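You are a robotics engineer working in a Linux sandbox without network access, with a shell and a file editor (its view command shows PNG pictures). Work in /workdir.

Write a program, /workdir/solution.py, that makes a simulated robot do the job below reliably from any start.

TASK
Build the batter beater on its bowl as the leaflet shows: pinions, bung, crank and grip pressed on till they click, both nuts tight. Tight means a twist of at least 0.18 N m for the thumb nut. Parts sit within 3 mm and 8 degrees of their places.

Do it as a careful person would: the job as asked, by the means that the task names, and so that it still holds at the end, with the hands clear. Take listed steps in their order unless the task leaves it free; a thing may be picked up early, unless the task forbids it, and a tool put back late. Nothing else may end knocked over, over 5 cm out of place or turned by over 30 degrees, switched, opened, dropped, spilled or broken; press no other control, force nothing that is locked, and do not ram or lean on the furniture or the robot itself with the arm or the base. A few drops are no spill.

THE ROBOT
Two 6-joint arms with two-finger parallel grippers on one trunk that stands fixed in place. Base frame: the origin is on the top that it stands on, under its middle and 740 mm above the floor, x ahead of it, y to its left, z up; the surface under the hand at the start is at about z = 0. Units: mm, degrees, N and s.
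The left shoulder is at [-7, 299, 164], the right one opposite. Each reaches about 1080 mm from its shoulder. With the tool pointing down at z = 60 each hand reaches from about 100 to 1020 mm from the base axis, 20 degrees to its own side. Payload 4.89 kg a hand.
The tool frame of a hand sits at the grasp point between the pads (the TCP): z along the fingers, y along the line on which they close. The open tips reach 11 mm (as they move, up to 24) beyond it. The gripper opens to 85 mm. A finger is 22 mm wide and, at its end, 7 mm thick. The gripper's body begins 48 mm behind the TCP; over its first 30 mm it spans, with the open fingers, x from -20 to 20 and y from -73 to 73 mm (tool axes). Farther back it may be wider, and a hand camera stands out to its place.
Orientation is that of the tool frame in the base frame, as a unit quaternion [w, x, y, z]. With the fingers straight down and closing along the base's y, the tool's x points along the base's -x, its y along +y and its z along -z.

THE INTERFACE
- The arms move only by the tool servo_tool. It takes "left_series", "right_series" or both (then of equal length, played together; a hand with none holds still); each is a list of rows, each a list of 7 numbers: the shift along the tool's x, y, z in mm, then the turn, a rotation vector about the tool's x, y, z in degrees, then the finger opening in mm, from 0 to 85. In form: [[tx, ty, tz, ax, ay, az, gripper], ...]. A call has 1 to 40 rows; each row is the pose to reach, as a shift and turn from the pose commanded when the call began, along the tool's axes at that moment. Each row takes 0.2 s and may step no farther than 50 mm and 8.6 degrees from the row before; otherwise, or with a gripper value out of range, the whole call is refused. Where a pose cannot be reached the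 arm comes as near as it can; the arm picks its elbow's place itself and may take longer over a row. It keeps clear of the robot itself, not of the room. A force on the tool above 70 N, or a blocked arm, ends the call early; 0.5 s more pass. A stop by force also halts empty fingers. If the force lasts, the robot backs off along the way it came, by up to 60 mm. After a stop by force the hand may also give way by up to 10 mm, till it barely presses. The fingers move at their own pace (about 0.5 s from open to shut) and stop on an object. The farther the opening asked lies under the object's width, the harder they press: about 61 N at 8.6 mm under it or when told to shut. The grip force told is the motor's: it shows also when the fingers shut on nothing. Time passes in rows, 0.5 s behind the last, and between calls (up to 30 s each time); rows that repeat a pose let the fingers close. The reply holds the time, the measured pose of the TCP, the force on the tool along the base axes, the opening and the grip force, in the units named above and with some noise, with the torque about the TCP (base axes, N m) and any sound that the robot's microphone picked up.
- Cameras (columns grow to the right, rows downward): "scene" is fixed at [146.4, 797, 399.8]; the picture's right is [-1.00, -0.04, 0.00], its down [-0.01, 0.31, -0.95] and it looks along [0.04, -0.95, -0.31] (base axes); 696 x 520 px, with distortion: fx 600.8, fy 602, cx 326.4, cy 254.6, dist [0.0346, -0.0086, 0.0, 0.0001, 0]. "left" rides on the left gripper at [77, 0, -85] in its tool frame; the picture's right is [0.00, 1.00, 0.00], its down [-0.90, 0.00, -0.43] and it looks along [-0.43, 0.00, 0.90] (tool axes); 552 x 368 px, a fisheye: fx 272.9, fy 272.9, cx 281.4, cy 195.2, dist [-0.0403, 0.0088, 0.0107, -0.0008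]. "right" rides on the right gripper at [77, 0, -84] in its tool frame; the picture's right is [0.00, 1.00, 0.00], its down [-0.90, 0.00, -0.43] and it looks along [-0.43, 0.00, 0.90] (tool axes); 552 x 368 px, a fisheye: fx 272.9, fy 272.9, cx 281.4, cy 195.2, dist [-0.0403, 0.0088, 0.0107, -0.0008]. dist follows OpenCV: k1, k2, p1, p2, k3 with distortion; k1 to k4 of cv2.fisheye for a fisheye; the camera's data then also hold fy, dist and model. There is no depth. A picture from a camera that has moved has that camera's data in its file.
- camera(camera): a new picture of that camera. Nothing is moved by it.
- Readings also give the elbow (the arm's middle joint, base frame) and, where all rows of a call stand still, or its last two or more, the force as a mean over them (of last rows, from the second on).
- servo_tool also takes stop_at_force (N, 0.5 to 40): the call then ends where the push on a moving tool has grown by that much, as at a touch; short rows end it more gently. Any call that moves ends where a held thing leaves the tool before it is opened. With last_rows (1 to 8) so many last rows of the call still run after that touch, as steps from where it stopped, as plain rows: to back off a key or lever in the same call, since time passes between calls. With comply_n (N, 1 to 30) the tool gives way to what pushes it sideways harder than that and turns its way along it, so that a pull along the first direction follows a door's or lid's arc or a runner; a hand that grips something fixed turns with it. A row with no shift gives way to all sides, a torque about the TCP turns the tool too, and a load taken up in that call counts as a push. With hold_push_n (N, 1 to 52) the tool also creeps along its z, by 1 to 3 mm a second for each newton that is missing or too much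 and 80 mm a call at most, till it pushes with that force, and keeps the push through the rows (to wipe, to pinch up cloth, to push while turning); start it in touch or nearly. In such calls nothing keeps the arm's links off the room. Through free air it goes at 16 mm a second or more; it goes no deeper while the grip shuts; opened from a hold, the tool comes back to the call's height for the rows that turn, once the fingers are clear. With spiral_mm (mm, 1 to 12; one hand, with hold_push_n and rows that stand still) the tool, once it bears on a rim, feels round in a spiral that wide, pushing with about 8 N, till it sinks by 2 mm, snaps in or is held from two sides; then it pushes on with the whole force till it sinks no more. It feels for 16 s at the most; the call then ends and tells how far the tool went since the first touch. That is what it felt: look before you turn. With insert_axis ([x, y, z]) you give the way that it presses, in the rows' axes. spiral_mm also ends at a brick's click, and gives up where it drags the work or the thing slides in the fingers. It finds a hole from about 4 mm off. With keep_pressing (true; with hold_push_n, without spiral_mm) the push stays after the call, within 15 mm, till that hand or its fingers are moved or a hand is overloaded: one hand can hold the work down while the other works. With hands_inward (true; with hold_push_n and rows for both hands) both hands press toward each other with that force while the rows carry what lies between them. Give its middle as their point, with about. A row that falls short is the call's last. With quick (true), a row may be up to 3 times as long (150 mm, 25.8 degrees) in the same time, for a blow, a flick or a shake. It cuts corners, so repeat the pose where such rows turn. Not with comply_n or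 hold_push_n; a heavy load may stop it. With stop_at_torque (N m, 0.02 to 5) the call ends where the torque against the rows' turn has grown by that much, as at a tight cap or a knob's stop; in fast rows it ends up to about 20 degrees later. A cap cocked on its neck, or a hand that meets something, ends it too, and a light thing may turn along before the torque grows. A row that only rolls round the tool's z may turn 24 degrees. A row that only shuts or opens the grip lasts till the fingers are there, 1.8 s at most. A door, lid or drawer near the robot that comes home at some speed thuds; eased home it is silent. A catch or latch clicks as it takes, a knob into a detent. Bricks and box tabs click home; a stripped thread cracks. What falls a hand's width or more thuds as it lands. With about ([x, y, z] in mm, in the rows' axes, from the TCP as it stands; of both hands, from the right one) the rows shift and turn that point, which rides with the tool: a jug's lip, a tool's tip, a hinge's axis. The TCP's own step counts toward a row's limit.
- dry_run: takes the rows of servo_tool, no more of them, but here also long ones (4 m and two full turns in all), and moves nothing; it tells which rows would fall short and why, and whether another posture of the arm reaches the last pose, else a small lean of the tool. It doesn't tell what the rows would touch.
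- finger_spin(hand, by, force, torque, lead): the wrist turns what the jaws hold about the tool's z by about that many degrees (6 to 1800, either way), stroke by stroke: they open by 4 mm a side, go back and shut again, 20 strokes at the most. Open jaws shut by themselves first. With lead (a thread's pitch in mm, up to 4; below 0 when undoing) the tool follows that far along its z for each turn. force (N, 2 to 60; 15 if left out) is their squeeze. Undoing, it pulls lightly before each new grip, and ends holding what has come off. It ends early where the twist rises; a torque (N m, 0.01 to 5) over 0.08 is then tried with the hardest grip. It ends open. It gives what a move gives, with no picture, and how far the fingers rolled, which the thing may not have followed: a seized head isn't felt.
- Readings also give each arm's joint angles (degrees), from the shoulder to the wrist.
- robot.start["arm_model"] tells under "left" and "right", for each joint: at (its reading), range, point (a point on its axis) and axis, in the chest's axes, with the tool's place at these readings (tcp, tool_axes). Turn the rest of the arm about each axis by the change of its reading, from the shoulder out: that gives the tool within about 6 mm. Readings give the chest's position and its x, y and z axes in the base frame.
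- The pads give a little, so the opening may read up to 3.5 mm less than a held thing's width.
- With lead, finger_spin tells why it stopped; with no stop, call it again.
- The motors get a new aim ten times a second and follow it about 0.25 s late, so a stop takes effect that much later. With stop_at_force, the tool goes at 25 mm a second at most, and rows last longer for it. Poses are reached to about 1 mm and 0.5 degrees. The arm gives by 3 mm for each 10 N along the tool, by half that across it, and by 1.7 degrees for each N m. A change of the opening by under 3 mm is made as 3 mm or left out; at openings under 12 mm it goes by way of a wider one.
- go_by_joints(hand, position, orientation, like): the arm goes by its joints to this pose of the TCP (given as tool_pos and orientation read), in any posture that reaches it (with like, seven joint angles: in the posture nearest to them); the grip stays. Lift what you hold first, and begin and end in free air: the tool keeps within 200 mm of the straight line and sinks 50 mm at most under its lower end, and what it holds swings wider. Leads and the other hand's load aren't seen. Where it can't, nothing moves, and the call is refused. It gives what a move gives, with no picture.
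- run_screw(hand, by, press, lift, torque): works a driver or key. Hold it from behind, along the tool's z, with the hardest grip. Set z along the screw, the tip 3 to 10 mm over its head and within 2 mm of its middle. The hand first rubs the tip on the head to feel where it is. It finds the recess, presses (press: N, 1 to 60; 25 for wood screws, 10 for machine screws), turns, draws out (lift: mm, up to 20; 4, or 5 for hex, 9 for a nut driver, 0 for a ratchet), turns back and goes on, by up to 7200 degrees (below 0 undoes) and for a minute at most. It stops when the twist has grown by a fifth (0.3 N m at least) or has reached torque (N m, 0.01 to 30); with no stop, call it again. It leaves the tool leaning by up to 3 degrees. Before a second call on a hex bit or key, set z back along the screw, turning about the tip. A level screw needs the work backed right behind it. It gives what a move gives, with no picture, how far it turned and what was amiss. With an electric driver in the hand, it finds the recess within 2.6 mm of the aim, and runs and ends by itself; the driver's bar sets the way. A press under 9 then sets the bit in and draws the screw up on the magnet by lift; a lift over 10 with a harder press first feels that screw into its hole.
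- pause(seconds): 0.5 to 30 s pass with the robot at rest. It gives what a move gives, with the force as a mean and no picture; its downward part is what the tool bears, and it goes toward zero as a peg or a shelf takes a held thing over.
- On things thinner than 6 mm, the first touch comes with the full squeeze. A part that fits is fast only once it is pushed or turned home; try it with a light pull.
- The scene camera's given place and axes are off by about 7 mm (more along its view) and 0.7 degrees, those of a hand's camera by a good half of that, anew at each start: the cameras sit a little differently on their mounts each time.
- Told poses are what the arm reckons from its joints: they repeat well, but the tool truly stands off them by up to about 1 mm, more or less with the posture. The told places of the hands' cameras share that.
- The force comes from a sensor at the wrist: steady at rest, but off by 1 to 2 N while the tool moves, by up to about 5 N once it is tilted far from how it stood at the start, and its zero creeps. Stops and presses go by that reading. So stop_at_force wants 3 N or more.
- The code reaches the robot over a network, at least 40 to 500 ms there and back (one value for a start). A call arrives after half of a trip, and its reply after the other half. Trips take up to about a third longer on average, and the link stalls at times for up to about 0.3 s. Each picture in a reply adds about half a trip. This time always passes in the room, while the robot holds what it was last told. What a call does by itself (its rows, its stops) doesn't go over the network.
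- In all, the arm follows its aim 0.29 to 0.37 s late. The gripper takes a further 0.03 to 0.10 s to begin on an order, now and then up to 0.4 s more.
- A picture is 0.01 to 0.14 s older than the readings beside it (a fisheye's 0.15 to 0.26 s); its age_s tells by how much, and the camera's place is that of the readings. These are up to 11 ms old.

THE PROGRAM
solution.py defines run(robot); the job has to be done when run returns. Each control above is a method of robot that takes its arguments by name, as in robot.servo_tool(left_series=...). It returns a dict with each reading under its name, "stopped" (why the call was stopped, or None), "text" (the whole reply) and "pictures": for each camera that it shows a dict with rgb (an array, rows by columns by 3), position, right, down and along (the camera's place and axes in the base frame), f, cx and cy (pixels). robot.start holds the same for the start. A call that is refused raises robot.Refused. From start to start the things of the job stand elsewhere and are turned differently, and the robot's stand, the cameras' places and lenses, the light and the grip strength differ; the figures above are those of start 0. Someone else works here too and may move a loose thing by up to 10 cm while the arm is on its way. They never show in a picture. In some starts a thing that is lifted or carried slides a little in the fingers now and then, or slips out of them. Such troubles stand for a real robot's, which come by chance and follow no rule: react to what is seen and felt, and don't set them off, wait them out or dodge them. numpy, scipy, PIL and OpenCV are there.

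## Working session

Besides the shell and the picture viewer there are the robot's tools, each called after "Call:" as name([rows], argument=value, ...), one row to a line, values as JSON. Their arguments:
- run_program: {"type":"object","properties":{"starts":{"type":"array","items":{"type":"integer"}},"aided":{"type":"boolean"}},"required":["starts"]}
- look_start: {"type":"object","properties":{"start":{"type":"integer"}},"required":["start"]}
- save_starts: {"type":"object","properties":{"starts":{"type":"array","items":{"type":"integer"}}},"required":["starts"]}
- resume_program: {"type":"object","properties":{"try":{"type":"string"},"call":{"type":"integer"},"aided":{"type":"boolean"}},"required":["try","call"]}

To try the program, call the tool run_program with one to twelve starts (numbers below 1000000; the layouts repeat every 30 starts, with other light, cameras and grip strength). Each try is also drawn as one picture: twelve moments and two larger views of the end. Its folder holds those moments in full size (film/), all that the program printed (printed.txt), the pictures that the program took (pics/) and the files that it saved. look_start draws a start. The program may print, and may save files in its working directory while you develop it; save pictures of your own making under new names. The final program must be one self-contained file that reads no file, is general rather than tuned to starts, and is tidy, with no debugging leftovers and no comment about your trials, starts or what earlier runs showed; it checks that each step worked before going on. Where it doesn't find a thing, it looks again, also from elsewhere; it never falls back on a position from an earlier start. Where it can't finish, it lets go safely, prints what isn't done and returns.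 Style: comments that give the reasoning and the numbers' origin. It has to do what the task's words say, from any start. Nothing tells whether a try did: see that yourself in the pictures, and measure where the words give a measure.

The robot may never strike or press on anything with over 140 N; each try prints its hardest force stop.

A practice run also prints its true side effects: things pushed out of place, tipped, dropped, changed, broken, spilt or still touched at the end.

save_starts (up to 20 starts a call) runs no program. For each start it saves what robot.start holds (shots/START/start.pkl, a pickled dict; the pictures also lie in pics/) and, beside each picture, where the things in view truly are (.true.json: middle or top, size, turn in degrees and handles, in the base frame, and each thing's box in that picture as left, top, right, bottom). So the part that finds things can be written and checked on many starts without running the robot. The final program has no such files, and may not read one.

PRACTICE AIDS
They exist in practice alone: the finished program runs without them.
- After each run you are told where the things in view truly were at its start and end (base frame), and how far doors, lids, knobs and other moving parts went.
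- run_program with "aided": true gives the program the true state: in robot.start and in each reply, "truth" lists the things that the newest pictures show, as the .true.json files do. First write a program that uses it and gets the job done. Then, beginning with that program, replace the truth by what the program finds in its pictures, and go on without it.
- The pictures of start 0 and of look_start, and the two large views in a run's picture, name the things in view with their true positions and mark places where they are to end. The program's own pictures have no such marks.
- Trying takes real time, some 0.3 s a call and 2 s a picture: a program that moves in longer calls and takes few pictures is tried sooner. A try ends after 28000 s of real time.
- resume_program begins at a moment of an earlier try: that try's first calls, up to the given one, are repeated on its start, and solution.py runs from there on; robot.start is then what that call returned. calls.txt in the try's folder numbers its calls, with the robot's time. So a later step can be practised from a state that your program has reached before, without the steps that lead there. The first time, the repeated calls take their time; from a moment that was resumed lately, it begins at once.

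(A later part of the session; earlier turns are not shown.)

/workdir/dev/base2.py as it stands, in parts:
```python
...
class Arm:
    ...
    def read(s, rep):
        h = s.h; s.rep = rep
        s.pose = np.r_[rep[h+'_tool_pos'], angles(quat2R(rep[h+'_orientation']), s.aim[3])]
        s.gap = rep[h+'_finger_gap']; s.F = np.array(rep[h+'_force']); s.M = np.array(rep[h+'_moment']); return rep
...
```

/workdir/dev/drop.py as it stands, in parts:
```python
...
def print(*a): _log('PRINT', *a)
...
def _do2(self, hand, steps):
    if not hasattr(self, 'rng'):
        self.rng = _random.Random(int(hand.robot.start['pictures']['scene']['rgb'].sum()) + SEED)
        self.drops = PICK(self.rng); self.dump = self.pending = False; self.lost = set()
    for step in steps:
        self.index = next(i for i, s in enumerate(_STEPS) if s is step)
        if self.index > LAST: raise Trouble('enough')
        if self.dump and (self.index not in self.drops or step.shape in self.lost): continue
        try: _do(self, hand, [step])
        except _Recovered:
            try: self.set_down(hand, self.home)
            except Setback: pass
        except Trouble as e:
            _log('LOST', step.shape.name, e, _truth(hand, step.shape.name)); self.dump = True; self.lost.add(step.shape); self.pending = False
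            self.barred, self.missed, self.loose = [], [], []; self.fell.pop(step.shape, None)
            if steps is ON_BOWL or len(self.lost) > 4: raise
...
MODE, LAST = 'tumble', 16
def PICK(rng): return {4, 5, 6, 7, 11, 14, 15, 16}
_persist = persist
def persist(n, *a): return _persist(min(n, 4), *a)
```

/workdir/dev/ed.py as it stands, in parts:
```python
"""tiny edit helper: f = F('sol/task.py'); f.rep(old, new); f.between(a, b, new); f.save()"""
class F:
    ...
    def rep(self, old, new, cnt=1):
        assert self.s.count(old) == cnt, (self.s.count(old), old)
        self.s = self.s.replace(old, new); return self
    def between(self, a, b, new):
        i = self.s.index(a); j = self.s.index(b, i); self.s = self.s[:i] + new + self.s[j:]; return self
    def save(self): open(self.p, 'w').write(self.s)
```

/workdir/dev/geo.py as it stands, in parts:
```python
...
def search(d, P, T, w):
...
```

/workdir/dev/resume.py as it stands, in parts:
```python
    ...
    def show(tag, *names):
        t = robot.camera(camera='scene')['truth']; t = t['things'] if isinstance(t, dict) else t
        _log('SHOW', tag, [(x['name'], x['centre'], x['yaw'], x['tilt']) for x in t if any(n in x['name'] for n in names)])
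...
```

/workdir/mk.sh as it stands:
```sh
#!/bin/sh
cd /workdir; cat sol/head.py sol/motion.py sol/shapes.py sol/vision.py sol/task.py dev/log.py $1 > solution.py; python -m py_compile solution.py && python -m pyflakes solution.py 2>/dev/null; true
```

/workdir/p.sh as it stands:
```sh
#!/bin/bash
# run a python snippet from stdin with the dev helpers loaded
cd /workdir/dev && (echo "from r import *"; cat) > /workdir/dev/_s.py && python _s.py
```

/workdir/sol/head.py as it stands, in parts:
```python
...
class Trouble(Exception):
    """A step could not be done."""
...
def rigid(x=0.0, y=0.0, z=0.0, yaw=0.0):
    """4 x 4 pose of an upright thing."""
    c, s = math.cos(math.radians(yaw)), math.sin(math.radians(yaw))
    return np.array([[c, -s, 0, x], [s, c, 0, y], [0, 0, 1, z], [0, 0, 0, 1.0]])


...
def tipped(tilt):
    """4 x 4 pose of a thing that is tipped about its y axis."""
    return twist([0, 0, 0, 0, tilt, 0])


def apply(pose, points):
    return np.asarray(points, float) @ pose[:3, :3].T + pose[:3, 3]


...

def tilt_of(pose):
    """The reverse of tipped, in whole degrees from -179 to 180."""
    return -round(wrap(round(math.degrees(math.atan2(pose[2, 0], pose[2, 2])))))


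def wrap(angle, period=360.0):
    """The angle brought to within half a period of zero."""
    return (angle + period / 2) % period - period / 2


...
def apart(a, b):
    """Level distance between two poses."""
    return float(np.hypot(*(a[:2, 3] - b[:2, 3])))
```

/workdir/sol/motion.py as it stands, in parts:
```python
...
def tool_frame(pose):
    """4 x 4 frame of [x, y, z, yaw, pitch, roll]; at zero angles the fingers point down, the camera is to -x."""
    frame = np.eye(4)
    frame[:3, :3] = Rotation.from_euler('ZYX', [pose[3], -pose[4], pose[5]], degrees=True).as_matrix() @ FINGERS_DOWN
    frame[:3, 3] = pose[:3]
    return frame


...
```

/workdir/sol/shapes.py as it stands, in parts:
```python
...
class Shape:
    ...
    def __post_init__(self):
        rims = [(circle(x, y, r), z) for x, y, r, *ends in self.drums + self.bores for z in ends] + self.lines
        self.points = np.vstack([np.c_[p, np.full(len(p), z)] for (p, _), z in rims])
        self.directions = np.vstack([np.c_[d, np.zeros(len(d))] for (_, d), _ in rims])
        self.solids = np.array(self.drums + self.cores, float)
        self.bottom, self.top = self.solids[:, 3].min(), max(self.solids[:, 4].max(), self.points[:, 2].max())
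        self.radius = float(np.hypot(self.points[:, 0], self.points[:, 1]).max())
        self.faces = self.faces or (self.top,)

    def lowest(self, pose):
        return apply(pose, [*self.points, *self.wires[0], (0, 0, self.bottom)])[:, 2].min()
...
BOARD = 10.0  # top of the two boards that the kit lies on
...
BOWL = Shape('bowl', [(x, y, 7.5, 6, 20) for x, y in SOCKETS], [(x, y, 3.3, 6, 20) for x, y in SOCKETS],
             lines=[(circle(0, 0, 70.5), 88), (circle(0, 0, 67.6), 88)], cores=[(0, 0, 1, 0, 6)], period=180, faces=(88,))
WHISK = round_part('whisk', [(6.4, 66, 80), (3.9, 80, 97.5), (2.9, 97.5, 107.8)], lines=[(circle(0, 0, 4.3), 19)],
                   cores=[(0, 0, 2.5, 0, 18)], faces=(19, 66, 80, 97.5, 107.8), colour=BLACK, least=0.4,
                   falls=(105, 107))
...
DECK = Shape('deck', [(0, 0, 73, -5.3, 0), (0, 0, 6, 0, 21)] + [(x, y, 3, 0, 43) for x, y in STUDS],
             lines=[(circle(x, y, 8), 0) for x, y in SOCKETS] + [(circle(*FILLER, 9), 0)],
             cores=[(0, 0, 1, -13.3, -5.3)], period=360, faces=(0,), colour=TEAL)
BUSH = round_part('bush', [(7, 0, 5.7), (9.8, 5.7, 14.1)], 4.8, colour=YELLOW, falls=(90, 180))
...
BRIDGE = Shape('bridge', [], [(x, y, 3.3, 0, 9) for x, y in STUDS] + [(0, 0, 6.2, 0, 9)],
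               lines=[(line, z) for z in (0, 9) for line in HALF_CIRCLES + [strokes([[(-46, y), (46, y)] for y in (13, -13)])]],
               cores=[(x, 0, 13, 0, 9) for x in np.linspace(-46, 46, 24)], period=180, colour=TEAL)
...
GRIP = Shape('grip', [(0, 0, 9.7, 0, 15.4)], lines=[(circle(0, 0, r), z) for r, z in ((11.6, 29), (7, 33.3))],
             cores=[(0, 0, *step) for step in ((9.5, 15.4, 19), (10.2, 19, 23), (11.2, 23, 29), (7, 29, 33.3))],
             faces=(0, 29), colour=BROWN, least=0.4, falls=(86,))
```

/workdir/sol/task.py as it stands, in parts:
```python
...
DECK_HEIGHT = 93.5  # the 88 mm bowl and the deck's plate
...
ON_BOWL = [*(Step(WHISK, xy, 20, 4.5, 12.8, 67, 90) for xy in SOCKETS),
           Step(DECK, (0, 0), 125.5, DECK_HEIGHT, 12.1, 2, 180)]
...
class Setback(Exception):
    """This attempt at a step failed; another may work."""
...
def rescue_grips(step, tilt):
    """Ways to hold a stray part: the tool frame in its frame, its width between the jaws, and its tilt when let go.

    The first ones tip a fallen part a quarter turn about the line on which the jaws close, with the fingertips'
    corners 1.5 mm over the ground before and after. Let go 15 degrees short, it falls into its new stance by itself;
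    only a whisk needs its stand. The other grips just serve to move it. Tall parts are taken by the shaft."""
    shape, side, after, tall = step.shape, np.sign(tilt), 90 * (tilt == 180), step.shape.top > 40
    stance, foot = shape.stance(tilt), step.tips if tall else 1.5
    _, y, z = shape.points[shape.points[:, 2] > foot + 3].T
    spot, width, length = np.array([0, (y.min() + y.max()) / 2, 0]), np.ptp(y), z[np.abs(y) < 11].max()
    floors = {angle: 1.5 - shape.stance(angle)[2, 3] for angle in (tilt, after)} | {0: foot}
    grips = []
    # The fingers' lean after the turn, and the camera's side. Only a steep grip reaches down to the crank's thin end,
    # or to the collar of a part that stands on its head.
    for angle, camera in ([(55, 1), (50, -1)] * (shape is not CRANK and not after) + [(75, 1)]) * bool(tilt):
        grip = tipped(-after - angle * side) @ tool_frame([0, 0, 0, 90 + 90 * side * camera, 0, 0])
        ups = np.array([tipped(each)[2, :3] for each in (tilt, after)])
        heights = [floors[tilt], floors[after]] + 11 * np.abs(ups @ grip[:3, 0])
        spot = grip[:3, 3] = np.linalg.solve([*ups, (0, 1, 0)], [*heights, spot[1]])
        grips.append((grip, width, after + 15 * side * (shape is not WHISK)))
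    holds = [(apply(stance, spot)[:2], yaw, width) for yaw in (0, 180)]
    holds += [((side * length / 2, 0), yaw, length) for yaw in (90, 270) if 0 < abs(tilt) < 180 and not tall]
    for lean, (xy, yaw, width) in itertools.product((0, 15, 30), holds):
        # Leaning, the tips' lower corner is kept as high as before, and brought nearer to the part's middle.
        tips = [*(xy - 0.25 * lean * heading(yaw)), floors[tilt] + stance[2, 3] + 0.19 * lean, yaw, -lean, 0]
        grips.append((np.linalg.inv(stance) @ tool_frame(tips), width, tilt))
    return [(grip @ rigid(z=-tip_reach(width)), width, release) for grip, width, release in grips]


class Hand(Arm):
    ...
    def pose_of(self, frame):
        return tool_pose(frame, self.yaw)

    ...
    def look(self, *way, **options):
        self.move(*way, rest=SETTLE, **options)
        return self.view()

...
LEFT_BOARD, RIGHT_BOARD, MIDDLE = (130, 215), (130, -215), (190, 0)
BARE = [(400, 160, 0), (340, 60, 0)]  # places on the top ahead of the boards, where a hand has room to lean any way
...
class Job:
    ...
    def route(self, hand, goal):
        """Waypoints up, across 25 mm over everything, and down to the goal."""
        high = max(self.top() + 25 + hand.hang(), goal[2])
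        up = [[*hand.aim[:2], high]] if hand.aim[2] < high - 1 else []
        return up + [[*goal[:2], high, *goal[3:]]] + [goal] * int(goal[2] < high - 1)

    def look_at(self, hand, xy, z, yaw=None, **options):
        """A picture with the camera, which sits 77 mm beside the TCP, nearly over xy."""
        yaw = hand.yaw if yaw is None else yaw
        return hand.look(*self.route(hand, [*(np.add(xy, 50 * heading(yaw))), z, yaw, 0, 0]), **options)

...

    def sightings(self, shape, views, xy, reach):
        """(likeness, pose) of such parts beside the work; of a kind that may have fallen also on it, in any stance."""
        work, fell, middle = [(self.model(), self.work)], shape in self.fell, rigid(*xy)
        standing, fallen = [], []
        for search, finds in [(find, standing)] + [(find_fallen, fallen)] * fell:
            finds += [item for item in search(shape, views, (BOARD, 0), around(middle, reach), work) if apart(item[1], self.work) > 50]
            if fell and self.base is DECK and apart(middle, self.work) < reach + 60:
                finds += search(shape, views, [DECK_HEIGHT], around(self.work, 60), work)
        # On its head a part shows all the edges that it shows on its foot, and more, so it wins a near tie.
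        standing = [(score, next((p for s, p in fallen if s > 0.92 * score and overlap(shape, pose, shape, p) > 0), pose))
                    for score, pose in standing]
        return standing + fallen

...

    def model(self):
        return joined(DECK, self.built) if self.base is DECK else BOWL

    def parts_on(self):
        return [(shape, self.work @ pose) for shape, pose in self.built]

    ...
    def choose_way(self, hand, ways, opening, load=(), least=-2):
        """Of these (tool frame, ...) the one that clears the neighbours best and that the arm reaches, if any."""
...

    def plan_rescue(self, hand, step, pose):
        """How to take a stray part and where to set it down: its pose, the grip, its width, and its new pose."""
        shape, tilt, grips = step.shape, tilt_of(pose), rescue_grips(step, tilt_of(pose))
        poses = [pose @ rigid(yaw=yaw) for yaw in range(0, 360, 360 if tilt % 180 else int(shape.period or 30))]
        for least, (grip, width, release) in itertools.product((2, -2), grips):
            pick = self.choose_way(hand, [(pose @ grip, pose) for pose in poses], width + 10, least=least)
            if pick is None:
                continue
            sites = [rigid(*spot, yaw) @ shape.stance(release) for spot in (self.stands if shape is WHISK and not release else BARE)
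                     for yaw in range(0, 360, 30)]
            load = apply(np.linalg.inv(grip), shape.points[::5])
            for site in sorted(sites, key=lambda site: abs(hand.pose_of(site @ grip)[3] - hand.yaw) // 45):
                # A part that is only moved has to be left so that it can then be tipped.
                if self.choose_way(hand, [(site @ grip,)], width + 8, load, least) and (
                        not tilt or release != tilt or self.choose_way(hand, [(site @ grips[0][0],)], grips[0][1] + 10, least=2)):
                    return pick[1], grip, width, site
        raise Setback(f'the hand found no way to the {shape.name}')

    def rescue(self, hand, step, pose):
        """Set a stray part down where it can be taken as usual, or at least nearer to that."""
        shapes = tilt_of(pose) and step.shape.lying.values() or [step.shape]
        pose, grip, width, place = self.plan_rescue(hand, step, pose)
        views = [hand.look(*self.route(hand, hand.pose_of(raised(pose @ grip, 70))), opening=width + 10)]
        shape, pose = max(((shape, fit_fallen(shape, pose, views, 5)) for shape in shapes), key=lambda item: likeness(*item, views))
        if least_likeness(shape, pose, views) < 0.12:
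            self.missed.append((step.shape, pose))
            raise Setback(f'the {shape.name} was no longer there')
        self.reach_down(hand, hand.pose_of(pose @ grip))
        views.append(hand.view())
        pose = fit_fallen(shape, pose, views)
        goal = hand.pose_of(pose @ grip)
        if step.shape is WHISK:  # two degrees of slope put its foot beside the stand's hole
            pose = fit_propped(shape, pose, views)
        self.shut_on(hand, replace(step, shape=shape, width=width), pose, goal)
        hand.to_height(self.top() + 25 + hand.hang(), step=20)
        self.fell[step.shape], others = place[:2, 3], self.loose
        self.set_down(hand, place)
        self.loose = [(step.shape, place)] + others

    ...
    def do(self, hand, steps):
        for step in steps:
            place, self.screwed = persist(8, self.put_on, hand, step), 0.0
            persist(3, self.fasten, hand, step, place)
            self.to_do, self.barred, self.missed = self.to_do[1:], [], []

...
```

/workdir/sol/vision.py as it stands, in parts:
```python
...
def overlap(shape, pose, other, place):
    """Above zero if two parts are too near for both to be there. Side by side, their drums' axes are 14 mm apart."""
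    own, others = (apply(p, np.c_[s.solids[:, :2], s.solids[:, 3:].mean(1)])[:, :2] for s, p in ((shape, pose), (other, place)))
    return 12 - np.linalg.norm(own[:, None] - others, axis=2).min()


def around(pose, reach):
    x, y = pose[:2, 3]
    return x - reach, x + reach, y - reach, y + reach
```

Call:
run_program(starts=[42,43,45,47], aided=true)

```text
start 42: the program ran to its end; ended at 1021 s after 446 calls; force stops 0; side effects: none; picture: runs/046_start42/film.png
truly, at the start (base frame, mm): whisking bowl middle [163.0, -20.0, 44.0], turned -82.0 degrees; wire whisk head middle [192.0, 245.0, 64.0], turned -90.0 degrees; wire whisk head middle [192.0, 155.0, 64.0], turned -90.0 degrees; gear deck middle [52.0, 200.0, 39.0], turned -90.0 degrees; beater bush middle [5.0, -164.0, 17.0], turned -90.0 degrees; bridge post middle [121.0, -164.0, 24.0], turned -90.0 degrees; beater bush middle [5.0, -230.0, 17.0], turned -90.0 degrees; bridge post middle [121.0, -230.0, 24.0], turned -90.0 degrees; gear washer middle [121.0, -296.0, 15.0], turned -90.0 degrees; drive gear middle [188.0, -168.0, 38.0], turned -90.0 degrees; gear bridge middle [262.0, 200.0, 15.0], turned 0.0 degrees; thumb nut middle [5.0, -296.0, 17.0], turned -90.0 degrees; small pinion middle [63.0, -230.0, 15.0], turned -90.0 degrees; thumb nut middle [63.0, -296.0, 17.0], turned -90.0 degrees; beater crank middle [258.0, -204.0, 22.0], turned -90.0 degrees; crank grip middle [185.0, -238.0, 27.0], turned -90.0 degrees
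truly, at the end (base frame, mm): whisking bowl middle [163.0, -20.0, 44.0], turned -82.0 degrees; wire whisk head middle [159.0, 14.0, 59.0], turned -82.0 degrees; wire whisk head middle [195.0, 157.0, 64.0], turned -91.0 degrees; gear deck middle [52.0, 200.0, 39.0], turned -90.0 degrees; beater bush middle [5.0, -164.0, 17.0], turned -90.0 degrees; bridge post middle [121.0, -164.0, 24.0], turned -90.0 degrees; beater bush middle [5.0, -230.0, 17.0], turned -90.0 degrees; bridge post middle [121.0, -230.0, 24.0], turned -90.0 degrees; gear washer middle [121.0, -296.0, 15.0], turned -90.0 degrees; drive gear middle [188.0, -168.0, 38.0], turned -90.0 degrees; gear bridge middle [262.0, 200.0, 15.0], turned 0.0 degrees; small pinion middle [63.0, -164.0, 15.0], turned -90.0 degrees; thumb nut middle [5.0, -296.0, 17.0], turned -90.0 degrees; small pinion middle [63.0, -230.0, 15.0], turned -90.0 degrees; thumb nut middle [63.0, -296.0, 17.0], turned -90.0 degrees; beater crank middle [258.0, -204.0, 22.0], turned -90.0 degrees

start 43: the program ran to its end; ended at 361 s after 109 calls; force stops 0; side effects: none; picture: runs/046_start43/film.png
truly, at the start (base frame, mm): whisking bowl middle [146.0, -6.0, 44.0], turned -94.0 degrees; wire whisk head middle [192.0, 245.0, 64.0], turned -90.0 degrees; wire whisk head middle [192.0, 155.0, 64.0], turned -90.0 degrees; gear deck middle [52.0, 200.0, 39.0], turned -90.0 degrees; beater bush middle [5.0, -164.0, 17.0], turned -90.0 degrees; bridge post middle [121.0, -164.0, 24.0], turned -90.0 degrees; beater bush middle [5.0, -230.0, 17.0], turned -90.0 degrees; bridge post middle [121.0, -230.0, 24.0], turned -90.0 degrees; gear washer middle [121.0, -296.0, 15.0], turned -90.0 degrees; drive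 gear middle [188.0, -168.0, 38.0], turned -90.0 degrees; gear bridge middle [262.0, 200.0, 15.0], turned 0.0 degrees; small pinion middle [63.0, -164.0, 15.0], turned -90.0 degrees; thumb nut middle [5.0, -296.0, 17.0], turned -90.0 degrees; small pinion middle [63.0, -230.0, 15.0], turned -90.0 degrees; thumb nut middle [63.0, -296.0, 17.0], turned -90.0 degrees; beater crank middle [258.0, -204.0, 22.0], turned -90.0 degrees
truly, at the end (base frame, mm): whisking bowl middle [167.0, -5.0, 44.0], turned -95.0 degrees; wire whisk head middle [193.0, 242.0, 64.0], turned -90.0 degrees; wire whisk head middle [169.0, 29.0, 59.0], turned -95.0 degrees; gear deck middle [52.0, 200.0, 39.0], turned -90.0 degrees; beater bush middle [5.0, -164.0, 17.0], turned -90.0 degrees; bridge post middle [121.0, -164.0, 24.0], turned -90.0 degrees; beater bush middle [5.0, -230.0, 17.0], turned -90.0 degrees; bridge post middle [121.0, -230.0, 24.0], turned -90.0 degrees; gear washer middle [121.0, -296.0, 15.0], turned -90.0 degrees; drive gear middle [188.0, -168.0, 38.0], turned -90.0 degrees; gear bridge middle [262.0, 200.0, 15.0], turned 0.0 degrees; small pinion middle [63.0, -164.0, 15.0], turned -90.0 degrees; thumb nut middle [5.0, -296.0, 17.0], turned -90.0 degrees; small pinion middle [63.0, -230.0, 15.0], turned -90.0 degrees; thumb nut middle [63.0, -296.0, 17.0], turned -90.0 degrees; beater crank middle [258.0, -204.0, 22.0], turned -90.0 degrees

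start 45: the program ran to its end; ended at 610 s after 393 calls; force stops 0; side effects: none; picture: runs/046_start45/film.png
truly, at the start (base frame, mm): whisking bowl middle [176.0, -3.0, 44.0], turned -91.0 degrees; wire whisk head middle [192.0, 245.0, 64.0], turned -90.0 degrees; wire whisk head middle [192.0, 155.0, 64.0], turned -90.0 degrees; gear deck middle [52.0, 200.0, 39.0], turned -90.0 degrees; beater bush middle [5.0, -164.0, 17.0], turned -90.0 degrees; bridge post middle [121.0, -164.0, 24.0], turned -90.0 degrees; beater bush middle [5.0, -230.0, 17.0], turned -90.0 degrees; bridge post middle [121.0, -230.0, 24.0], turned -90.0 degrees; gear washer middle [121.0, -296.0, 15.0], turned -90.0 degrees; drive gear middle [188.0, -168.0, 38.0], turned -90.0 degrees; gear bridge middle [262.0, 200.0, 15.0], turned 0.0 degrees; small pinion middle [63.0, -164.0, 15.0], turned -90.0 degrees; thumb nut middle [5.0, -296.0, 17.0], turned -90.0 degrees; small pinion middle [63.0, -230.0, 15.0], turned -90.0 degrees; thumb nut middle [63.0, -296.0, 17.0], turned -90.0 degrees; beater crank middle [258.0, -204.0, 22.0], turned -90.0 degrees
truly, at the end (base frame, mm): whisking bowl middle [176.0, -3.0, 44.0], turned -91.0 degrees; wire whisk head middle [226.0, 338.0, 16.0], turned 6.0 degrees; wire whisk head middle [177.0, 31.0, 59.0], turned -91.0 degrees; gear deck middle [52.0, 200.0, 39.0], turned -90.0 degrees; beater bush middle [5.0, -164.0, 17.0], turned -90.0 degrees; bridge post middle [121.0, -164.0, 24.0], turned -90.0 degrees; beater bush middle [5.0, -230.0, 17.0], turned -90.0 degrees; bridge post middle [121.0, -230.0, 24.0], turned -90.0 degrees; gear washer middle [121.0, -296.0, 15.0], turned -90.0 degrees; drive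 gear middle [188.0, -168.0, 38.0], turned -90.0 degrees; gear bridge middle [262.0, 200.0, 15.0], turned 0.0 degrees; small pinion middle [63.0, -164.0, 15.0], turned -90.0 degrees; thumb nut middle [5.0, -296.0, 17.0], turned -90.0 degrees; small pinion middle [63.0, -230.0, 15.0], turned -90.0 degrees; thumb nut middle [63.0, -296.0, 17.0], turned -90.0 degrees; beater crank middle [258.0, -204.0, 22.0], turned -90.0 degrees

start 47: the program ran to its end; ended at 412 s after 286 calls; force stops 0; side effects: none; picture: runs/046_start47/film.png
truly, at the start (base frame, mm): whisking bowl middle [142.0, -22.0, 44.0], turned -84.0 degrees; wire whisk head middle [191.0, 248.0, 64.0], turned -86.0 degrees; wire whisk head middle [198.0, 158.0, 64.0], turned -86.0 degrees; gear deck middle [55.0, 193.0, 39.0], turned -86.0 degrees; beater bush middle [5.0, -164.0, 17.0], turned -90.0 degrees; bridge post middle [121.0, -164.0, 24.0], turned -90.0 degrees; beater bush middle [5.0, -230.0, 17.0], turned -90.0 degrees; bridge post middle [121.0, -230.0, 24.0], turned -90.0 degrees; gear washer middle [121.0, -296.0, 15.0], turned -90.0 degrees; drive gear middle [188.0, -168.0, 38.0], turned -90.0 degrees; gear bridge middle [264.0, 208.0, 15.0], turned 4.0 degrees; small pinion middle [63.0, -164.0, 15.0], turned -90.0 degrees; thumb nut middle [5.0, -296.0, 17.0], turned -90.0 degrees; small pinion middle [63.0, -230.0, 15.0], turned -90.0 degrees; thumb nut middle [63.0, -296.0, 17.0], turned -90.0 degrees; beater crank middle [258.0, -204.0, 22.0], turned -90.0 degrees
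truly, at the end (base frame, mm): whisking bowl middle [224.0, -47.0, 44.0], turned -85.0 degrees; wire whisk head middle [221.0, -13.0, 59.0], turned -81.0 degrees; wire whisk head middle [223.0, 71.0, 23.0], turned 144.0 degrees; gear deck middle [55.0, 193.0, 39.0], turned -86.0 degrees; beater bush middle [5.0, -164.0, 17.0], turned -90.0 degrees; bridge post middle [121.0, -164.0, 24.0], turned -90.0 degrees; beater bush middle [5.0, -230.0, 17.0], turned -90.0 degrees; bridge post middle [121.0, -230.0, 24.0], turned -90.0 degrees; gear washer middle [121.0, -296.0, 15.0], turned -90.0 degrees; drive gear middle [188.0, -168.0, 38.0], turned -90.0 degrees; gear bridge middle [264.0, 208.0, 15.0], turned 4.0 degrees; small pinion middle [63.0, -164.0, 15.0], turned -90.0 degrees; thumb nut middle [5.0, -296.0, 17.0], turned -90.0 degrees; small pinion middle [63.0, -230.0, 15.0], turned -90.0 degrees; thumb nut middle [63.0, -296.0, 17.0], turned -90.0 degrees; beater crank middle [258.0, -204.0, 22.0], turned -90.0 degrees
```

```bash
cd /workdir && python dev/dd.py 46
```

```text
046_start42
  L47 whisk -2 [191. 155.] [([192, 245, 64], -90, 0), ([192, 155, 64], -90, 0)] 
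      I17 [191,245,73] t0 -> [191,245,73] t0 [([163,-20,44],-82,0),([192,245,64],-90,0),([192,155,64],-90,0)] OK
  L115 
      I25 [191,155,73] t0 -> [191,155,73] t0 [([163,-20,44],-82,0),([159,14,59],-82,0),([192,155,64],-90,0)]
  L127 whisk -2 [191. 155.] [([159, 14, 59], -82, 0), ([195, 157, 64], -91, 5)] 
      I36 [197,159,73] t0 -> None [([163,-20,44],-82,0),([159,14,59],-82,0),([195,157,64],-91,5)] 
      I42 [237,-138,27] t109 -> None [([163,-20,44],-82,0),([159,14,59],-82,0),([195,157,64],-91,5)] 
      I53 [125,-294,73] t0 -> [125,-294,73] t0 [([163,-20,44],-82,0),([159,14,59],-82,0),([195,157,64],-91,5)] R !whisk was no longer there. 
      I72 [125,-293,73] t0 -> [125,-293,73] t0 [([163,-20,44],-82,0),([159,14,59],-82,0),([195,157,64],-91,5)] R !whisk was no longer there. LOST whisk no whisk was found [([159, 14, 59], -82, 0), ([195, 157, 64], -91, 5)]
  L549 !Stopped: no whisk was found. Not done:
046_start43
  L86 whisk -2 [192. 246.] [([193, 242, 64], -90, 5), ([169, 29, 59], -95, 0)] 
      I32 [195,241,73] t0 -> None [([167,-5,44],-95,0),([193,242,64],-90,5),([169,29,59],-95,0)] LOST whisk no whisk was found [([193, 242, 64], -90, 5), ([169, 29, 59], -95, 0)]
  L148 !Stopped: no whisk was found. Not done:
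046_start45
  L47 whisk 0 [192. 245.] [([226, 338, 16], 6, 105), ([192, 155, 64], -90, 0)] 
      I17 [192,155,73] t0 -> [192,155,73] t0 [([176,-3,44],-91,0),([226,338,16],6,105),([192,155,64],-90,0)] OK
  L129 
      I31 [226,347,15] t107 -> [226,347,15] t104 [([176,-3,44],-91,0),([226,338,16],6,105),([177,31,59],-91,0)]
  L130 R
  L335 !hand found no way to whisk.
  L364 
      I40 [226,348,14] t107 -> [226,347,15] t105 [([176,-3,44],-91,0),([226,338,16],6,105),([177,31,59],-91,0)]
  L365 R
  L570 !hand found no way to whisk.
  L599 
      I49 [226,348,14] t108 -> [226,347,15] t105 [([176,-3,44],-91,0),([226,338,16],6,105),([177,31,59],-91,0)]
  L600 R
  L805 !hand found no way to whisk.
  L834 
      I58 [226,348,13] t107 -> [225,347,15] t105 [([176,-3,44],-91,0),([226,338,16],6,105),([177,31,59],-91,0)]
  L835 R
  L1040 LOST whisk the hand found no way to the whisk [([226, 338, 16], 6, 105), ([177, 31, 59], -91, 0)]
  L1043 !Stopped: hand found no way to whisk. N
046_start47
  L86 whisk -1 [198. 159.] [([221, -13, 59], -81, 0), ([223, 71, 23], 144, 113)] 
      I23 [222,62,20] t114 -> [222,61,22] t111 [([224,-47,44],-85,0),([221,-13,59],-81,0),([223,71,23],144,113)] R !hand found no way to whisk. 
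      I29 [222,62,20] t112 -> [223,60,25] t107 [([224,-47,44],-85,0),([221,-13,59],-81,0),([223,71,23],144,113)] R !hand found no way to whisk. 
      I41 [223,60,24] t105 -> [223,61,24] t107 [([224,-47,44],-85,0),([221,-13,59],-81,0),([223,71,23],144,113)] R LOST whisk the hand found no way to the whisk [([221, -13, 59], -81, 0), ([223, 71, 23], 144, 113)]
  L825 !Stopped: hand found no way to whisk. N
```

```bash
cd /workdir && sed -n 130,335p runs/046_start45/log.txt | sed -e 's/short by.*//' -e 's/dry *[0-9]*:/dry/' | cut -c1-70 | uniq -c | head -50; echo; grep -n "^-- rescue\|hand found" runs/046_start47/log.txt | head -2;  awk '/^-- rescue/{c++} c==1' runs/046_start47/log.txt | sed -e 's/short by.*//' -e 's/dry *[0-9]*:/dry/' | cut -c1-70 | uniq -c | head -40; ls -l --time-style=full-iso runs/046_start45/p0{14,16,17,19,20,24,25,27,28,30,31,33,34,36,37}.pkl | awk '{print substr($7,1,8),substr($9,18)}' | tr '\n' ' '
```

```text
      1 * inspected p34 [226.0, 347.0, 15.0] t104 [([176.0, -3.0, 44.0], -91.0
      1 -- rescue
      1   no way
      1   dry the arm would meet the robot's body; 
      1   no way
      1   dry joint 6 at its end (1 is at the shoulder); 
      1   no way
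      1   dry every row is in reach
      1 * grasp [96.2 -0.4] at [224. 360.  27.]
      2   no way
      1   dry every row is in reach
      1 * grasp [120.  -0.] at [363. 225.  26.]
      1   no way
      1   dry every row is in reach
      1 * grasp [60. -0.] at [377. 125.  26.]
      1   no way
      1   dry every row is in reach
      1 * grasp [90. -0.] at [340. 135.  26.]
      1   no way
      1   dry every row is in reach
      1 * grasp [120.  -0.] at [303. 125.  26.]
      2   no way
      1   dry every row is in reach
      1 * grasp [150.  -0.] at [335. 197.  26.]
      4   no way
      1   dry every row is in reach
      1 * grasp [180.  -0.] at [325. 160.  26.]
      1   no way
      1   dry every row is in reach
      1 * grasp [210.  -0.] at [335. 123.  26.]
      6   no way
      1   dry joint 6 at its end (1 is at the shoulder); 
      4   no way
      1   dry joint 6 at its end (1 is at the shoulder); 
      2   no way
      1   dry joint 6 at its end (1 is at the shoulder); 
      1   no way
      1   dry every row is in reach
      1 * grasp [ 96.2 -15.4] at [224. 363.  29.]
      1   dry every row is in reach
      1 * grasp [ 60. -15.] at [438. 227.  28.]
      1   no way
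      1   dry every row is in reach
      1 * grasp [ 90. -15.] at [400. 237.  28.]
      1   no way
      1   dry every row is in reach
      1 * grasp [120. -15.] at [362. 227.  28.]
      2   no way
      1   dry every row is in reach
      1 * grasp [ 90. -15.] at [340. 137.  28.]

111:-- rescue
276:PRINT Trying again: the hand found no way to the whisk.
      1 -- rescue
      3   no way
      1   dry joint 6 at its end (1 is at the shoulder); 
      3   no way
      1   dry every row is in reach
      1 * grasp [ 87.5 -14.6] at [222.  53.  30.]
      1   dry every row is in reach
      1 * grasp [ 60. -15.] at [366. 101.  28.]
      6   no way
      1   dry joint 6 at its end (1 is at the shoulder); 
      9   no way
      1   dry every row is in reach
      1 * grasp [210. -15.] at [399.  94.  28.]
      1   no way
      1   dry joint 6 at its end (1 is at the shoulder); 
      4   no way
      1   dry joint 6 at its end (1 is at the shoulder); 
      1   no way
      1   dry joint 6 at its end (1 is at the shoulder); 
      2   no way
      1   dry joint 6 at its end (1 is at the shoulder); 
      2   no way
      1   dry every row is in reach
      1 * grasp [ 87.5 -29.6] at [222.  55.  31.]
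     15   no way
      1   dry every row is in reach
      1 * grasp [210. -30.] at [397.  93.  28.]
      1   no way
      1   dry joint 6 at its end (1 is at the shoulder); 
      4   no way
      1   dry joint 6 at its end (1 is at the shoulder); 
      1   no way
      1   dry joint 6 at its end (1 is at the shoulder); 
      2   no way
      1   dry joint 6 at its end (1 is at the shoulder); 
      4   no way
      1   dry joint 6 at its end (1 is at the shoulder); 
      2   no way
      1   dry joint 6 at its end (1 is at the shoulder); 
      1   no way
09:05:38 p014.pkl 09:05:42 p016.pkl 09:11:23 p017.pkl 09:11:30 p019.pkl 09:11:46 p020.pkl 09:12:21 p024.pkl 09:12:24 p025.pkl 09:12:28 p027.pkl 09:17:54 p028.pkl 09:17:58 p030.pkl 09:23:41 p031.pkl 09:23:49 p033.pkl 09:24:27 p034.pkl 09:24:31 p036.pkl 09:30:57 p037.pkl 
```

```bash
cd /workdir/dev && python - <<'E'
from ed import F
f=F('sol/task.py')
f.between("    def sightings(","    def model(",'''    def sightings(self, search, shape, views, xy, reach):
        """(likeness, pose) of such parts beside the work; of a kind that may have fallen also on it."""
        work, middle = [(self.model(), self.work)], rigid(*xy)
        seen = [item for item in search(shape, views, (BOARD, 0), around(middle, reach), work) if apart(item[1], self.work) > 50]
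        if shape in self.fell and self.base is DECK and apart(middle, self.work) < reach + 60:
            seen += search(shape, views, [DECK_HEIGHT], around(self.work, 60), work)
        return seen

    def is_free(self, shape, pose):
        """Whether no other part is known to be there, and this one hasn't twice been missed there."""
        return (all(overlap(shape, pose, *other) < 0 for other in self.loose + self.parts_on())
                and sum(kind is shape and overlap(shape, pose, kind, place) > 0 for kind, place in self.missed) < 2)

    def survey(self, hand, xy, wanted):
        """List the parts that are still to go on, looking round xy from three places. If none of the wanted kind
        stands there, it is looked for on its side or its head."""
        views = [self.look_at(hand, np.add(xy, offset), 215, opening=60) for offset in ((55, 15), (-45, 15), (0, -40))]
        kinds = {step.shape for step in self.to_do if (step in ON_BOWL) == (self.base is BOWL)}
        seen = [(score, shape, pose) for shape in kinds for score, pose in self.sightings(find, shape, views, xy, 190)]
        # Where two finds overlap, the likelier one stands; the grip is wood on wood and looks a little like anything.
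        self.loose = []
        for _, shape, pose in sorted(seen, key=lambda item: (item[1] is GRIP, -item[0])):
            room = sum(step.shape is shape for step in self.to_do) - sum(kind is shape for kind, _ in self.loose)
            if room and self.is_free(shape, pose):
                self.loose.append((shape, pose))
        if wanted in self.fell and all(kind is not wanted for kind, _ in self.loose):
            seen = sorted(self.sightings(find_fallen, wanted, views, xy, 150), key=lambda item: -item[0])
            self.loose += [(wanted, pose) for _, pose in seen if self.is_free(wanted, pose)][:1]

    def inspect(self, hand, shape, pose):
        """The pose of a part that may have fallen, if it is there. From afar its stances look much alike, and so do
        the board and the top under it; from near by and from three sides they don't."""
        (x, y, z), views = shape.middle(pose), []
        for turn in (0.65, 1.5, 2.35):
            way = self.choose_way(hand, [(tool_frame([x, y, z + over, hand.yaw * turn, 0, 0]),) for over in (85, 130, 175)], 85, least=2)
            if way:
                views.append(hand.look(*self.route(hand, hand.pose_of(way[0])), opening=85))
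        if not views:
            return pose
        # On its head a part shows all the edges that it shows on its foot, and more, so it wins a near tie.
        seen = [(score * weight, place) for search, weight in ((find, 0.92), (find_fallen, 1))
                for score, place in self.sightings(search, shape, views, (x, y), 30) if self.is_free(shape, place)]
        if seen:
            return max(seen, key=lambda item: item[0])[1]
        self.missed += [(shape, pose)] * 2
        return None

    def locate(self, hand, shape):
        """Take such a part off the list of the loose ones; if there is none, its board and the top are searched."""
        board = np.array(LEFT_BOARD if shape in (WHISK, DECK, BRIDGE) else RIGHT_BOARD)
        for xy in [None, self.fell.get(shape, board), board + (40, 0), MIDDLE, board * (1.8, 0.6), board * (1.6, 1.4), board * (1, -1)]:
            if xy is not None:
                self.survey(hand, xy, shape)
            for pose in [pose for kind, pose in self.loose if kind is shape]:
                self.loose = [item for item in self.loose if item[1] is not pose]
                if shape in self.fell and (tilt_of(pose) or (shape.falls and not shape.tall)):
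                    pose = self.inspect(hand, shape, pose)
                if pose is not None:
                    return pose
            if xy is not None:
                self.fell.setdefault(shape, board)
        raise Trouble(f'no {shape.name} was found')

''')
f.rep("""    shape, side, after, tall = step.shape, np.sign(tilt), 90 * (tilt == 180), step.shape.top > 40
    stance, foot = shape.stance(tilt), step.tips if tall else 1.5""","""    shape, side, after = step.shape, np.sign(tilt), 90 * (tilt == 180)
    stance, foot = shape.stance(tilt), step.tips if shape.tall else 1.5""")
f.rep("< 180 and not tall]","< 180 and not shape.tall]")
f.between("    def plan_rescue(","    def rescue(",'''    def plan_rescue(self, hand, step, pose, must_tip=False):
        """How to take a stray part and where to set it down: its pose, the grip, its width, and its new pose."""
        shape, tilt = step.shape, tilt_of(pose)
        grips = [grip for grip in rescue_grips(step, tilt) if not (must_tip and grip[2] == tilt)]
        poses = [pose @ rigid(yaw=yaw) for yaw in range(0, 360, 360 if tilt % 180 else int(shape.period or 30))]
        for least, (grip, width, release) in itertools.product((2, -2), grips):
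            pick = self.choose_way(hand, [(pose @ grip, pose) for pose in poses], width + 10, least=least)
            if pick is None:
                continue
            sites = [rigid(*spot, yaw) @ shape.stance(release) for spot in (self.stands if shape is WHISK and not release else BARE)
                     for yaw in range(0, 360, 30)]
            load = apply(np.linalg.inv(grip), shape.points[::5])
            for site in sorted(sites, key=lambda site: abs(hand.pose_of(site @ grip)[3] - hand.yaw) // 45):
                # A part that is only moved has to be left so that it can then be tipped.
                if self.choose_way(hand, [(site @ grip,)], width + 8, load, least) and (
                        not tilt or release != tilt or self.plan_rescue(hand, step, site, must_tip=True)):
                    return pick[1], grip, width, site
        return None

''')
f.rep("""        pose, grip, width, place = self.plan_rescue(hand, step, pose)
""","""        plan = self.plan_rescue(hand, step, pose)
        if plan is None:
            raise Setback(f'the hand found no way to the {step.shape.name}')
        pose, grip, width, place = plan
""")
f.save()
f=F('sol/shapes.py')
f.rep("""        self.faces = self.faces or (self.top,)
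""","""        self.faces = self.faces or (self.top,)
        self.tall = self.top > 40
""")
f.save()
f=F('dev/drop.py')
f.rep("min(n, 4)","min(n, 3)")
f.rep("_persist = persist","""_survey = Job.survey
def _sv(self, *a):
    self.surveys = getattr(self, 'surveys', 0) + 1
    if self.surveys > 4: raise Trouble('too many surveys')
    _survey(self, *a)
Job.survey = _sv
_persist = persist""")
f.rep("        if self.index > LAST:","        self.surveys = 0\n        if self.index > LAST:")
f.save()
E
cd .. && python - <<'E'
import re
s=open('/workdir/sol/head.py').read(); print(s[s.index('def tilt_of'):s.index('def wrap')])
E
./p.sh <<'E'
print([tilt_of(rigid(yaw=y)@BUSH.stance(180)) for y in range(0,360,60)], tilt_of(BUSH.stance(180)@rigid(yaw=180)), tilt_of(tipped(179.7)), tilt_of(tipped(-179.7)))
E
python dev/resume.py 46 45 33 <<'E'
job.stands=[(192.,245.,10.)]; job.fell[WHISK]=np.array([226,340.])
job.loose=[(WHISK, rigid(226,285,0,96)@WHISK.stance(105)),(DECK,rigid(52,200,23.3))]
job.survey=lambda *a: 1/0
job.do(right, ON_BOWL[1:2]); show('end','whisk')
E
grep "survey" runs/046_start45/log.txt | sed -n '1p;4p' | cut -c1-200
```

```text
def tilt_of(pose):
    """The reverse of tipped, in whole degrees from -179 to 180."""
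    return -round(wrap(round(math.degrees(math.atan2(pose[2, 0], pose[2, 2])))))



[180, 180, 180, 180, 180, 180] 180 180 180
picture was call 91
* survey deck [52.3, 199.6, 23.3] 0 t0 | whisk [192.5, 244.9, 10.0] 0 t0 | whisk [192.7, 154.7, 10.0] 0 t0
* survey deck [52.1, 199.5, 23.3] 0 t0 | whisk [232.2, 287.3, 33.7] -84 t107
```

Call:
resume_program(try="046_start45", call=91, aided=true)

```text
start 45: the program ran to its end; ended at 383 s after 70 calls; force stops 0; side effects: none; picture: runs/047_start45/film.png
truly, at the start (base frame, mm): whisking bowl middle [176.0, -3.0, 44.0], turned -91.0 degrees; wire whisk head middle [192.0, 245.0, 64.0], turned -90.0 degrees; wire whisk head middle [192.0, 155.0, 64.0], turned -90.0 degrees; gear deck middle [52.0, 200.0, 39.0], turned -90.0 degrees; beater bush middle [5.0, -164.0, 17.0], turned -90.0 degrees; bridge post middle [121.0, -164.0, 24.0], turned -90.0 degrees; beater bush middle [5.0, -230.0, 17.0], turned -90.0 degrees; bridge post middle [121.0, -230.0, 24.0], turned -90.0 degrees; gear washer middle [121.0, -296.0, 15.0], turned -90.0 degrees; drive gear middle [188.0, -168.0, 38.0], turned -90.0 degrees; gear bridge middle [262.0, 200.0, 15.0], turned 0.0 degrees; small pinion middle [63.0, -164.0, 15.0], turned -90.0 degrees; thumb nut middle [5.0, -296.0, 17.0], turned -90.0 degrees; small pinion middle [63.0, -230.0, 15.0], turned -90.0 degrees; thumb nut middle [63.0, -296.0, 17.0], turned -90.0 degrees; beater crank middle [258.0, -204.0, 22.0], turned -90.0 degrees
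truly, at the end (base frame, mm): whisking bowl middle [176.0, -3.0, 44.0], turned -91.0 degrees; wire whisk head middle [175.0, -37.0, 59.0], turned -31.0 degrees; wire whisk head middle [177.0, 31.0, 59.0], turned -91.0 degrees; gear deck middle [52.0, 200.0, 39.0], turned -90.0 degrees; beater bush middle [5.0, -164.0, 17.0], turned -90.0 degrees; bridge post middle [121.0, -164.0, 24.0], turned -90.0 degrees; beater bush middle [5.0, -230.0, 17.0], turned -90.0 degrees; bridge post middle [121.0, -230.0, 24.0], turned -90.0 degrees; gear washer middle [121.0, -296.0, 15.0], turned -90.0 degrees; drive gear middle [188.0, -168.0, 38.0], turned -90.0 degrees; gear bridge middle [262.0, 200.0, 15.0], turned 0.0 degrees; small pinion middle [63.0, -164.0, 15.0], turned -90.0 degrees; thumb nut middle [5.0, -296.0, 17.0], turned -90.0 degrees; small pinion middle [63.0, -230.0, 15.0], turned -90.0 degrees; thumb nut middle [63.0, -296.0, 17.0], turned -90.0 degrees; beater crank middle [258.0, -204.0, 22.0], turned -90.0 degrees
```

```bash
cd /workdir && grep -v "dry\|no way\|^  [lr] \|  pic" runs/047_start45/log.txt | cut -c1-170 | uniq -w 9 -c | head -50
```

```text
      1 ==== whisk (0, -34) t=0 #0
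      1 -- inspect whisk p0 [220.0, 346.0, 14.0] t105
      3 * grasp [58.5 -0. ] at [220. 346.  99.]
      1 * inspected p3 [226.0, 347.0, 15.0] t105 [([176.0, -3.0, 44.0], -91.0, 0), ([226.0, 338.0, 16.0], 6.0, 105), ([177.0, 31.0, 59.0], -91.0, 0)]
      1 -- rescue
      4 * grasp [96.1 -0.2] at [224. 360.  26.]
      1 -- set_down
      1   lined [220.06 168.3 ] miss [-0.25  0.64] z 52.2
      1 -- inspect whisk p5 [369.0, 213.0, 14.0] t105
      3 * grasp [58.5 -0. ] at [369. 213.  99.]
      1 * inspected p8 [371.0, 210.0, 15.0] t105 [([176.0, -3.0, 44.0], -91.0, 0), ([375.0, 203.0, 16.0], 30.0, 105), ([177.0, 31.0, 59.0], -91.0, 0)]
      1 -- rescue
      2 * grasp [119.7 -54.8] at [356. 237.  25.]
      1 -- set_down
      1 * held [56.52, 0.5, -73.67, -1.19, 49.24, 179.21] like 0.53
      1   lined [ 10.2  248.62] miss [-0.53 -0.27] z 31.6
      1 -- take
      1 * grasp [90. -0.] at [192. 245. 101.]
      1 -- approach
      1 * held [0.24, -0.01, -90.59, 0.06, -0.09, 90.08] like 0.44
      1 * work True [176.15, -3.23, 0.01, -0.08, -0.04, -1.12] like 0.66 [([176.0, -3.0, 44.0], -91.0, 0)]
      1 * held [0.24, -0.1, -90.54, 0.06, -0.09, 90.08] like 0.42
      1 * work True [175.69, -2.82, 0.52, -0.01, -0.01, -0.68] like 0.61 [([176.0, -3.0, 44.0], -91.0, 0)]
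      1 -- insert
      1   lined [  0. -34.] miss [-0.14 -0.69] z 23.0
      1 * inserted whisk height 4.9 seat 4.5
      1 * work True [176.2, -3.37, 0.49, 0.0, -0.12, -1.46] like 0.60 [([176.0, -3.0, 44.0], -91.0, 0)]
      1 * seat whisk [0.15, -34.02, 3.97, 0.25, -0.18, -0.0] like 0.53 [([176.0, -3.0, 44.0], -91.0, 0), ([175.0, -37.0, 59.0], -31.0, 0), ([177.0, 31.0, 59.0], -91.0, 0)]
      1 SHOW end [('whisking bowl', [176.0, -3.0, 44.0], -91.0, 0), ('wire whisk head', [175.0, -37.0, 59.0], -31.0, 0), ('wire whisk head', [177.0, 31.0, 59.0], -91.0, 0)]
```

```bash
cd /workdir && grep "survey" runs/046_start47/log.txt | sed -n '1p;2p' | cut -c1-200; python dev/resume.py 46 47 25 <<'E'
job.stands=[(191.,248.,10.),(198.,159.,10.)]; job.fell[WHISK]=np.array([222,100.])
job.survey(right,(222,100),WHISK)
job.survey=lambda *a: 1/0
job.do(right, ON_BOWL[1:2]); show('end','whisk')
E
```

```text
* survey deck [54.2, 192.9, 23.3] 4 t0 | whisk [191.4, 247.5, 10.0] 0 t0 | whisk [197.6, 157.8, 10.0] 0 t0
* survey deck [54.3, 193.2, 23.3] 4 t0 | whisk [224.9, 119.3, 46.2] 87 t114
picture was call 76
```

Call:
resume_program(try="046_start47", call=76, aided=true)

```text
start 47: the program ran to its end; ended at 250 s after 79 calls; force stops 0; side effects: none; picture: runs/048_start47/film.png
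truly, at the start (base frame, mm): whisking bowl middle [142.0, -22.0, 44.0], turned -84.0 degrees; wire whisk head middle [191.0, 248.0, 64.0], turned -86.0 degrees; wire whisk head middle [198.0, 158.0, 64.0], turned -86.0 degrees; gear deck middle [55.0, 193.0, 39.0], turned -86.0 degrees; beater bush middle [5.0, -164.0, 17.0], turned -90.0 degrees; bridge post middle [121.0, -164.0, 24.0], turned -90.0 degrees; beater bush middle [5.0, -230.0, 17.0], turned -90.0 degrees; bridge post middle [121.0, -230.0, 24.0], turned -90.0 degrees; gear washer middle [121.0, -296.0, 15.0], turned -90.0 degrees; drive gear middle [188.0, -168.0, 38.0], turned -90.0 degrees; gear bridge middle [264.0, 208.0, 15.0], turned 4.0 degrees; small pinion middle [63.0, -164.0, 15.0], turned -90.0 degrees; thumb nut middle [5.0, -296.0, 17.0], turned -90.0 degrees; small pinion middle [63.0, -230.0, 15.0], turned -90.0 degrees; thumb nut middle [63.0, -296.0, 17.0], turned -90.0 degrees; beater crank middle [258.0, -204.0, 22.0], turned -90.0 degrees
truly, at the end (base frame, mm): whisking bowl middle [224.0, -47.0, 44.0], turned -85.0 degrees; wire whisk head middle [221.0, -13.0, 59.0], turned -81.0 degrees; wire whisk head middle [223.0, 71.0, 23.0], turned 144.0 degrees; gear deck middle [55.0, 193.0, 39.0], turned -86.0 degrees; beater bush middle [5.0, -164.0, 17.0], turned -90.0 degrees; bridge post middle [121.0, -164.0, 24.0], turned -90.0 degrees; beater bush middle [5.0, -230.0, 17.0], turned -90.0 degrees; bridge post middle [121.0, -230.0, 24.0], turned -90.0 degrees; gear washer middle [121.0, -296.0, 15.0], turned -90.0 degrees; drive gear middle [188.0, -168.0, 38.0], turned -90.0 degrees; gear bridge middle [264.0, 208.0, 15.0], turned 4.0 degrees; small pinion middle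 [63.0, -164.0, 15.0], turned -90.0 degrees; thumb nut middle [5.0, -296.0, 17.0], turned -90.0 degrees; small pinion middle [63.0, -230.0, 15.0], turned -90.0 degrees; thumb nut middle [63.0, -296.0, 17.0], turned -90.0 degrees; beater crank middle [258.0, -204.0, 22.0], turned -90.0 degrees
[250s #79 p6] Trying again: the hand found no way to the whisk.
~~~~~~^^^^^^^^^^^^^^^^^^^^^^^^^^^^
  File "solution.py", line 717, in persist
    return action(*arguments)
  File "solution.py", line 1528, in g
    r = f(self, *a, **k)
  File "solution.py", line 1411, in put_on
    self.fetch(hand, step)
    ~~~~~~~~~~^^^^^^^^^^^^
  File "solution.py", line 1154, in fetch
    pose = self.locate(hand, step.shape)
  File "solution.py", line 964, in locate
    self.survey(hand, xy, shape)
    ~~~~~~~~~~~^^^^^^^^^^^^^^^^^
  File "solution.py", line 1577, in <lambda>
    job.survey=lambda *a: 1/0
                          ~^~
ZeroDivisionError: division by zero
```

```bash
cd /workdir && grep -v "dry\|no way\|^  [lr] \|  pic\|\* work" runs/048_start47/log.txt | cut -c1-170 | uniq -w 9 -c | head -50
```

```text
      1 * survey deck [54.4, 193.3, 23.3] 4 t0 | whisk [224.5, 119.3, 46.2] 88 t114
      1 ==== whisk (0, -34) t=184 #6
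      1 -- inspect whisk p3 [222.0, 62.0, 20.0] t114
      3 * grasp [58.5 -0. ] at [222.  62. 105.]
      1 * inspected p6 [224.0, 60.0, 25.0] t108 [([224.0, -47.0, 44.0], -85.0, 0), ([221.0, -13.0, 59.0], -81.0, 0), ([223.0, 71.0, 23.0], 144.0, 113)]
      1 -- rescue
     23 * grasp [89.  -0.3] at [223.  48.  34.]
      1 ==== whisk (0, -34) t=250 #79
      1 Traceback (most recent call last):
      1   File "solution.py", line 1582, in run
      1     try: _resumed(_Spy(robot))
      1          ~~~~~~~~^^^^^^^^^^^^^
      1   File "solution.py", line 1578, in _resumed
      1     job.do(right, ON_BOWL[1:2]); show('end','whisk')
      1     ~~~~~~^^^^^^^^^^^^^^^^^^^^^
      1   File "solution.py", line 1438, in do
      1     place, self.screwed = persist(8, self.put_on, hand, step), 0.0
      1                           ~~~~~~~^^^^^^^^^^^^^^^^^^^^^^^^^^^^
      1   File "solution.py", line 717, in persist
      1     return action(*arguments)
      1   File "solution.py", line 1528, in g
      1     r = f(self, *a, **k)
      1   File "solution.py", line 1411, in put_on
      1     self.fetch(hand, step)
      1     ~~~~~~~~~~^^^^^^^^^^^^
      1   File "solution.py", line 1154, in fetch
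      1     pose = self.locate(hand, step.shape)
      1   File "solution.py", line 964, in locate
      1     self.survey(hand, xy, shape)
      1     ~~~~~~~~~~~^^^^^^^^^^^^^^^^^
      1   File "solution.py", line 1577, in <lambda>
      1     job.survey=lambda *a: 1/0
      1                           ~^~
      1 ZeroDivisionError: division by zero
      1 
```

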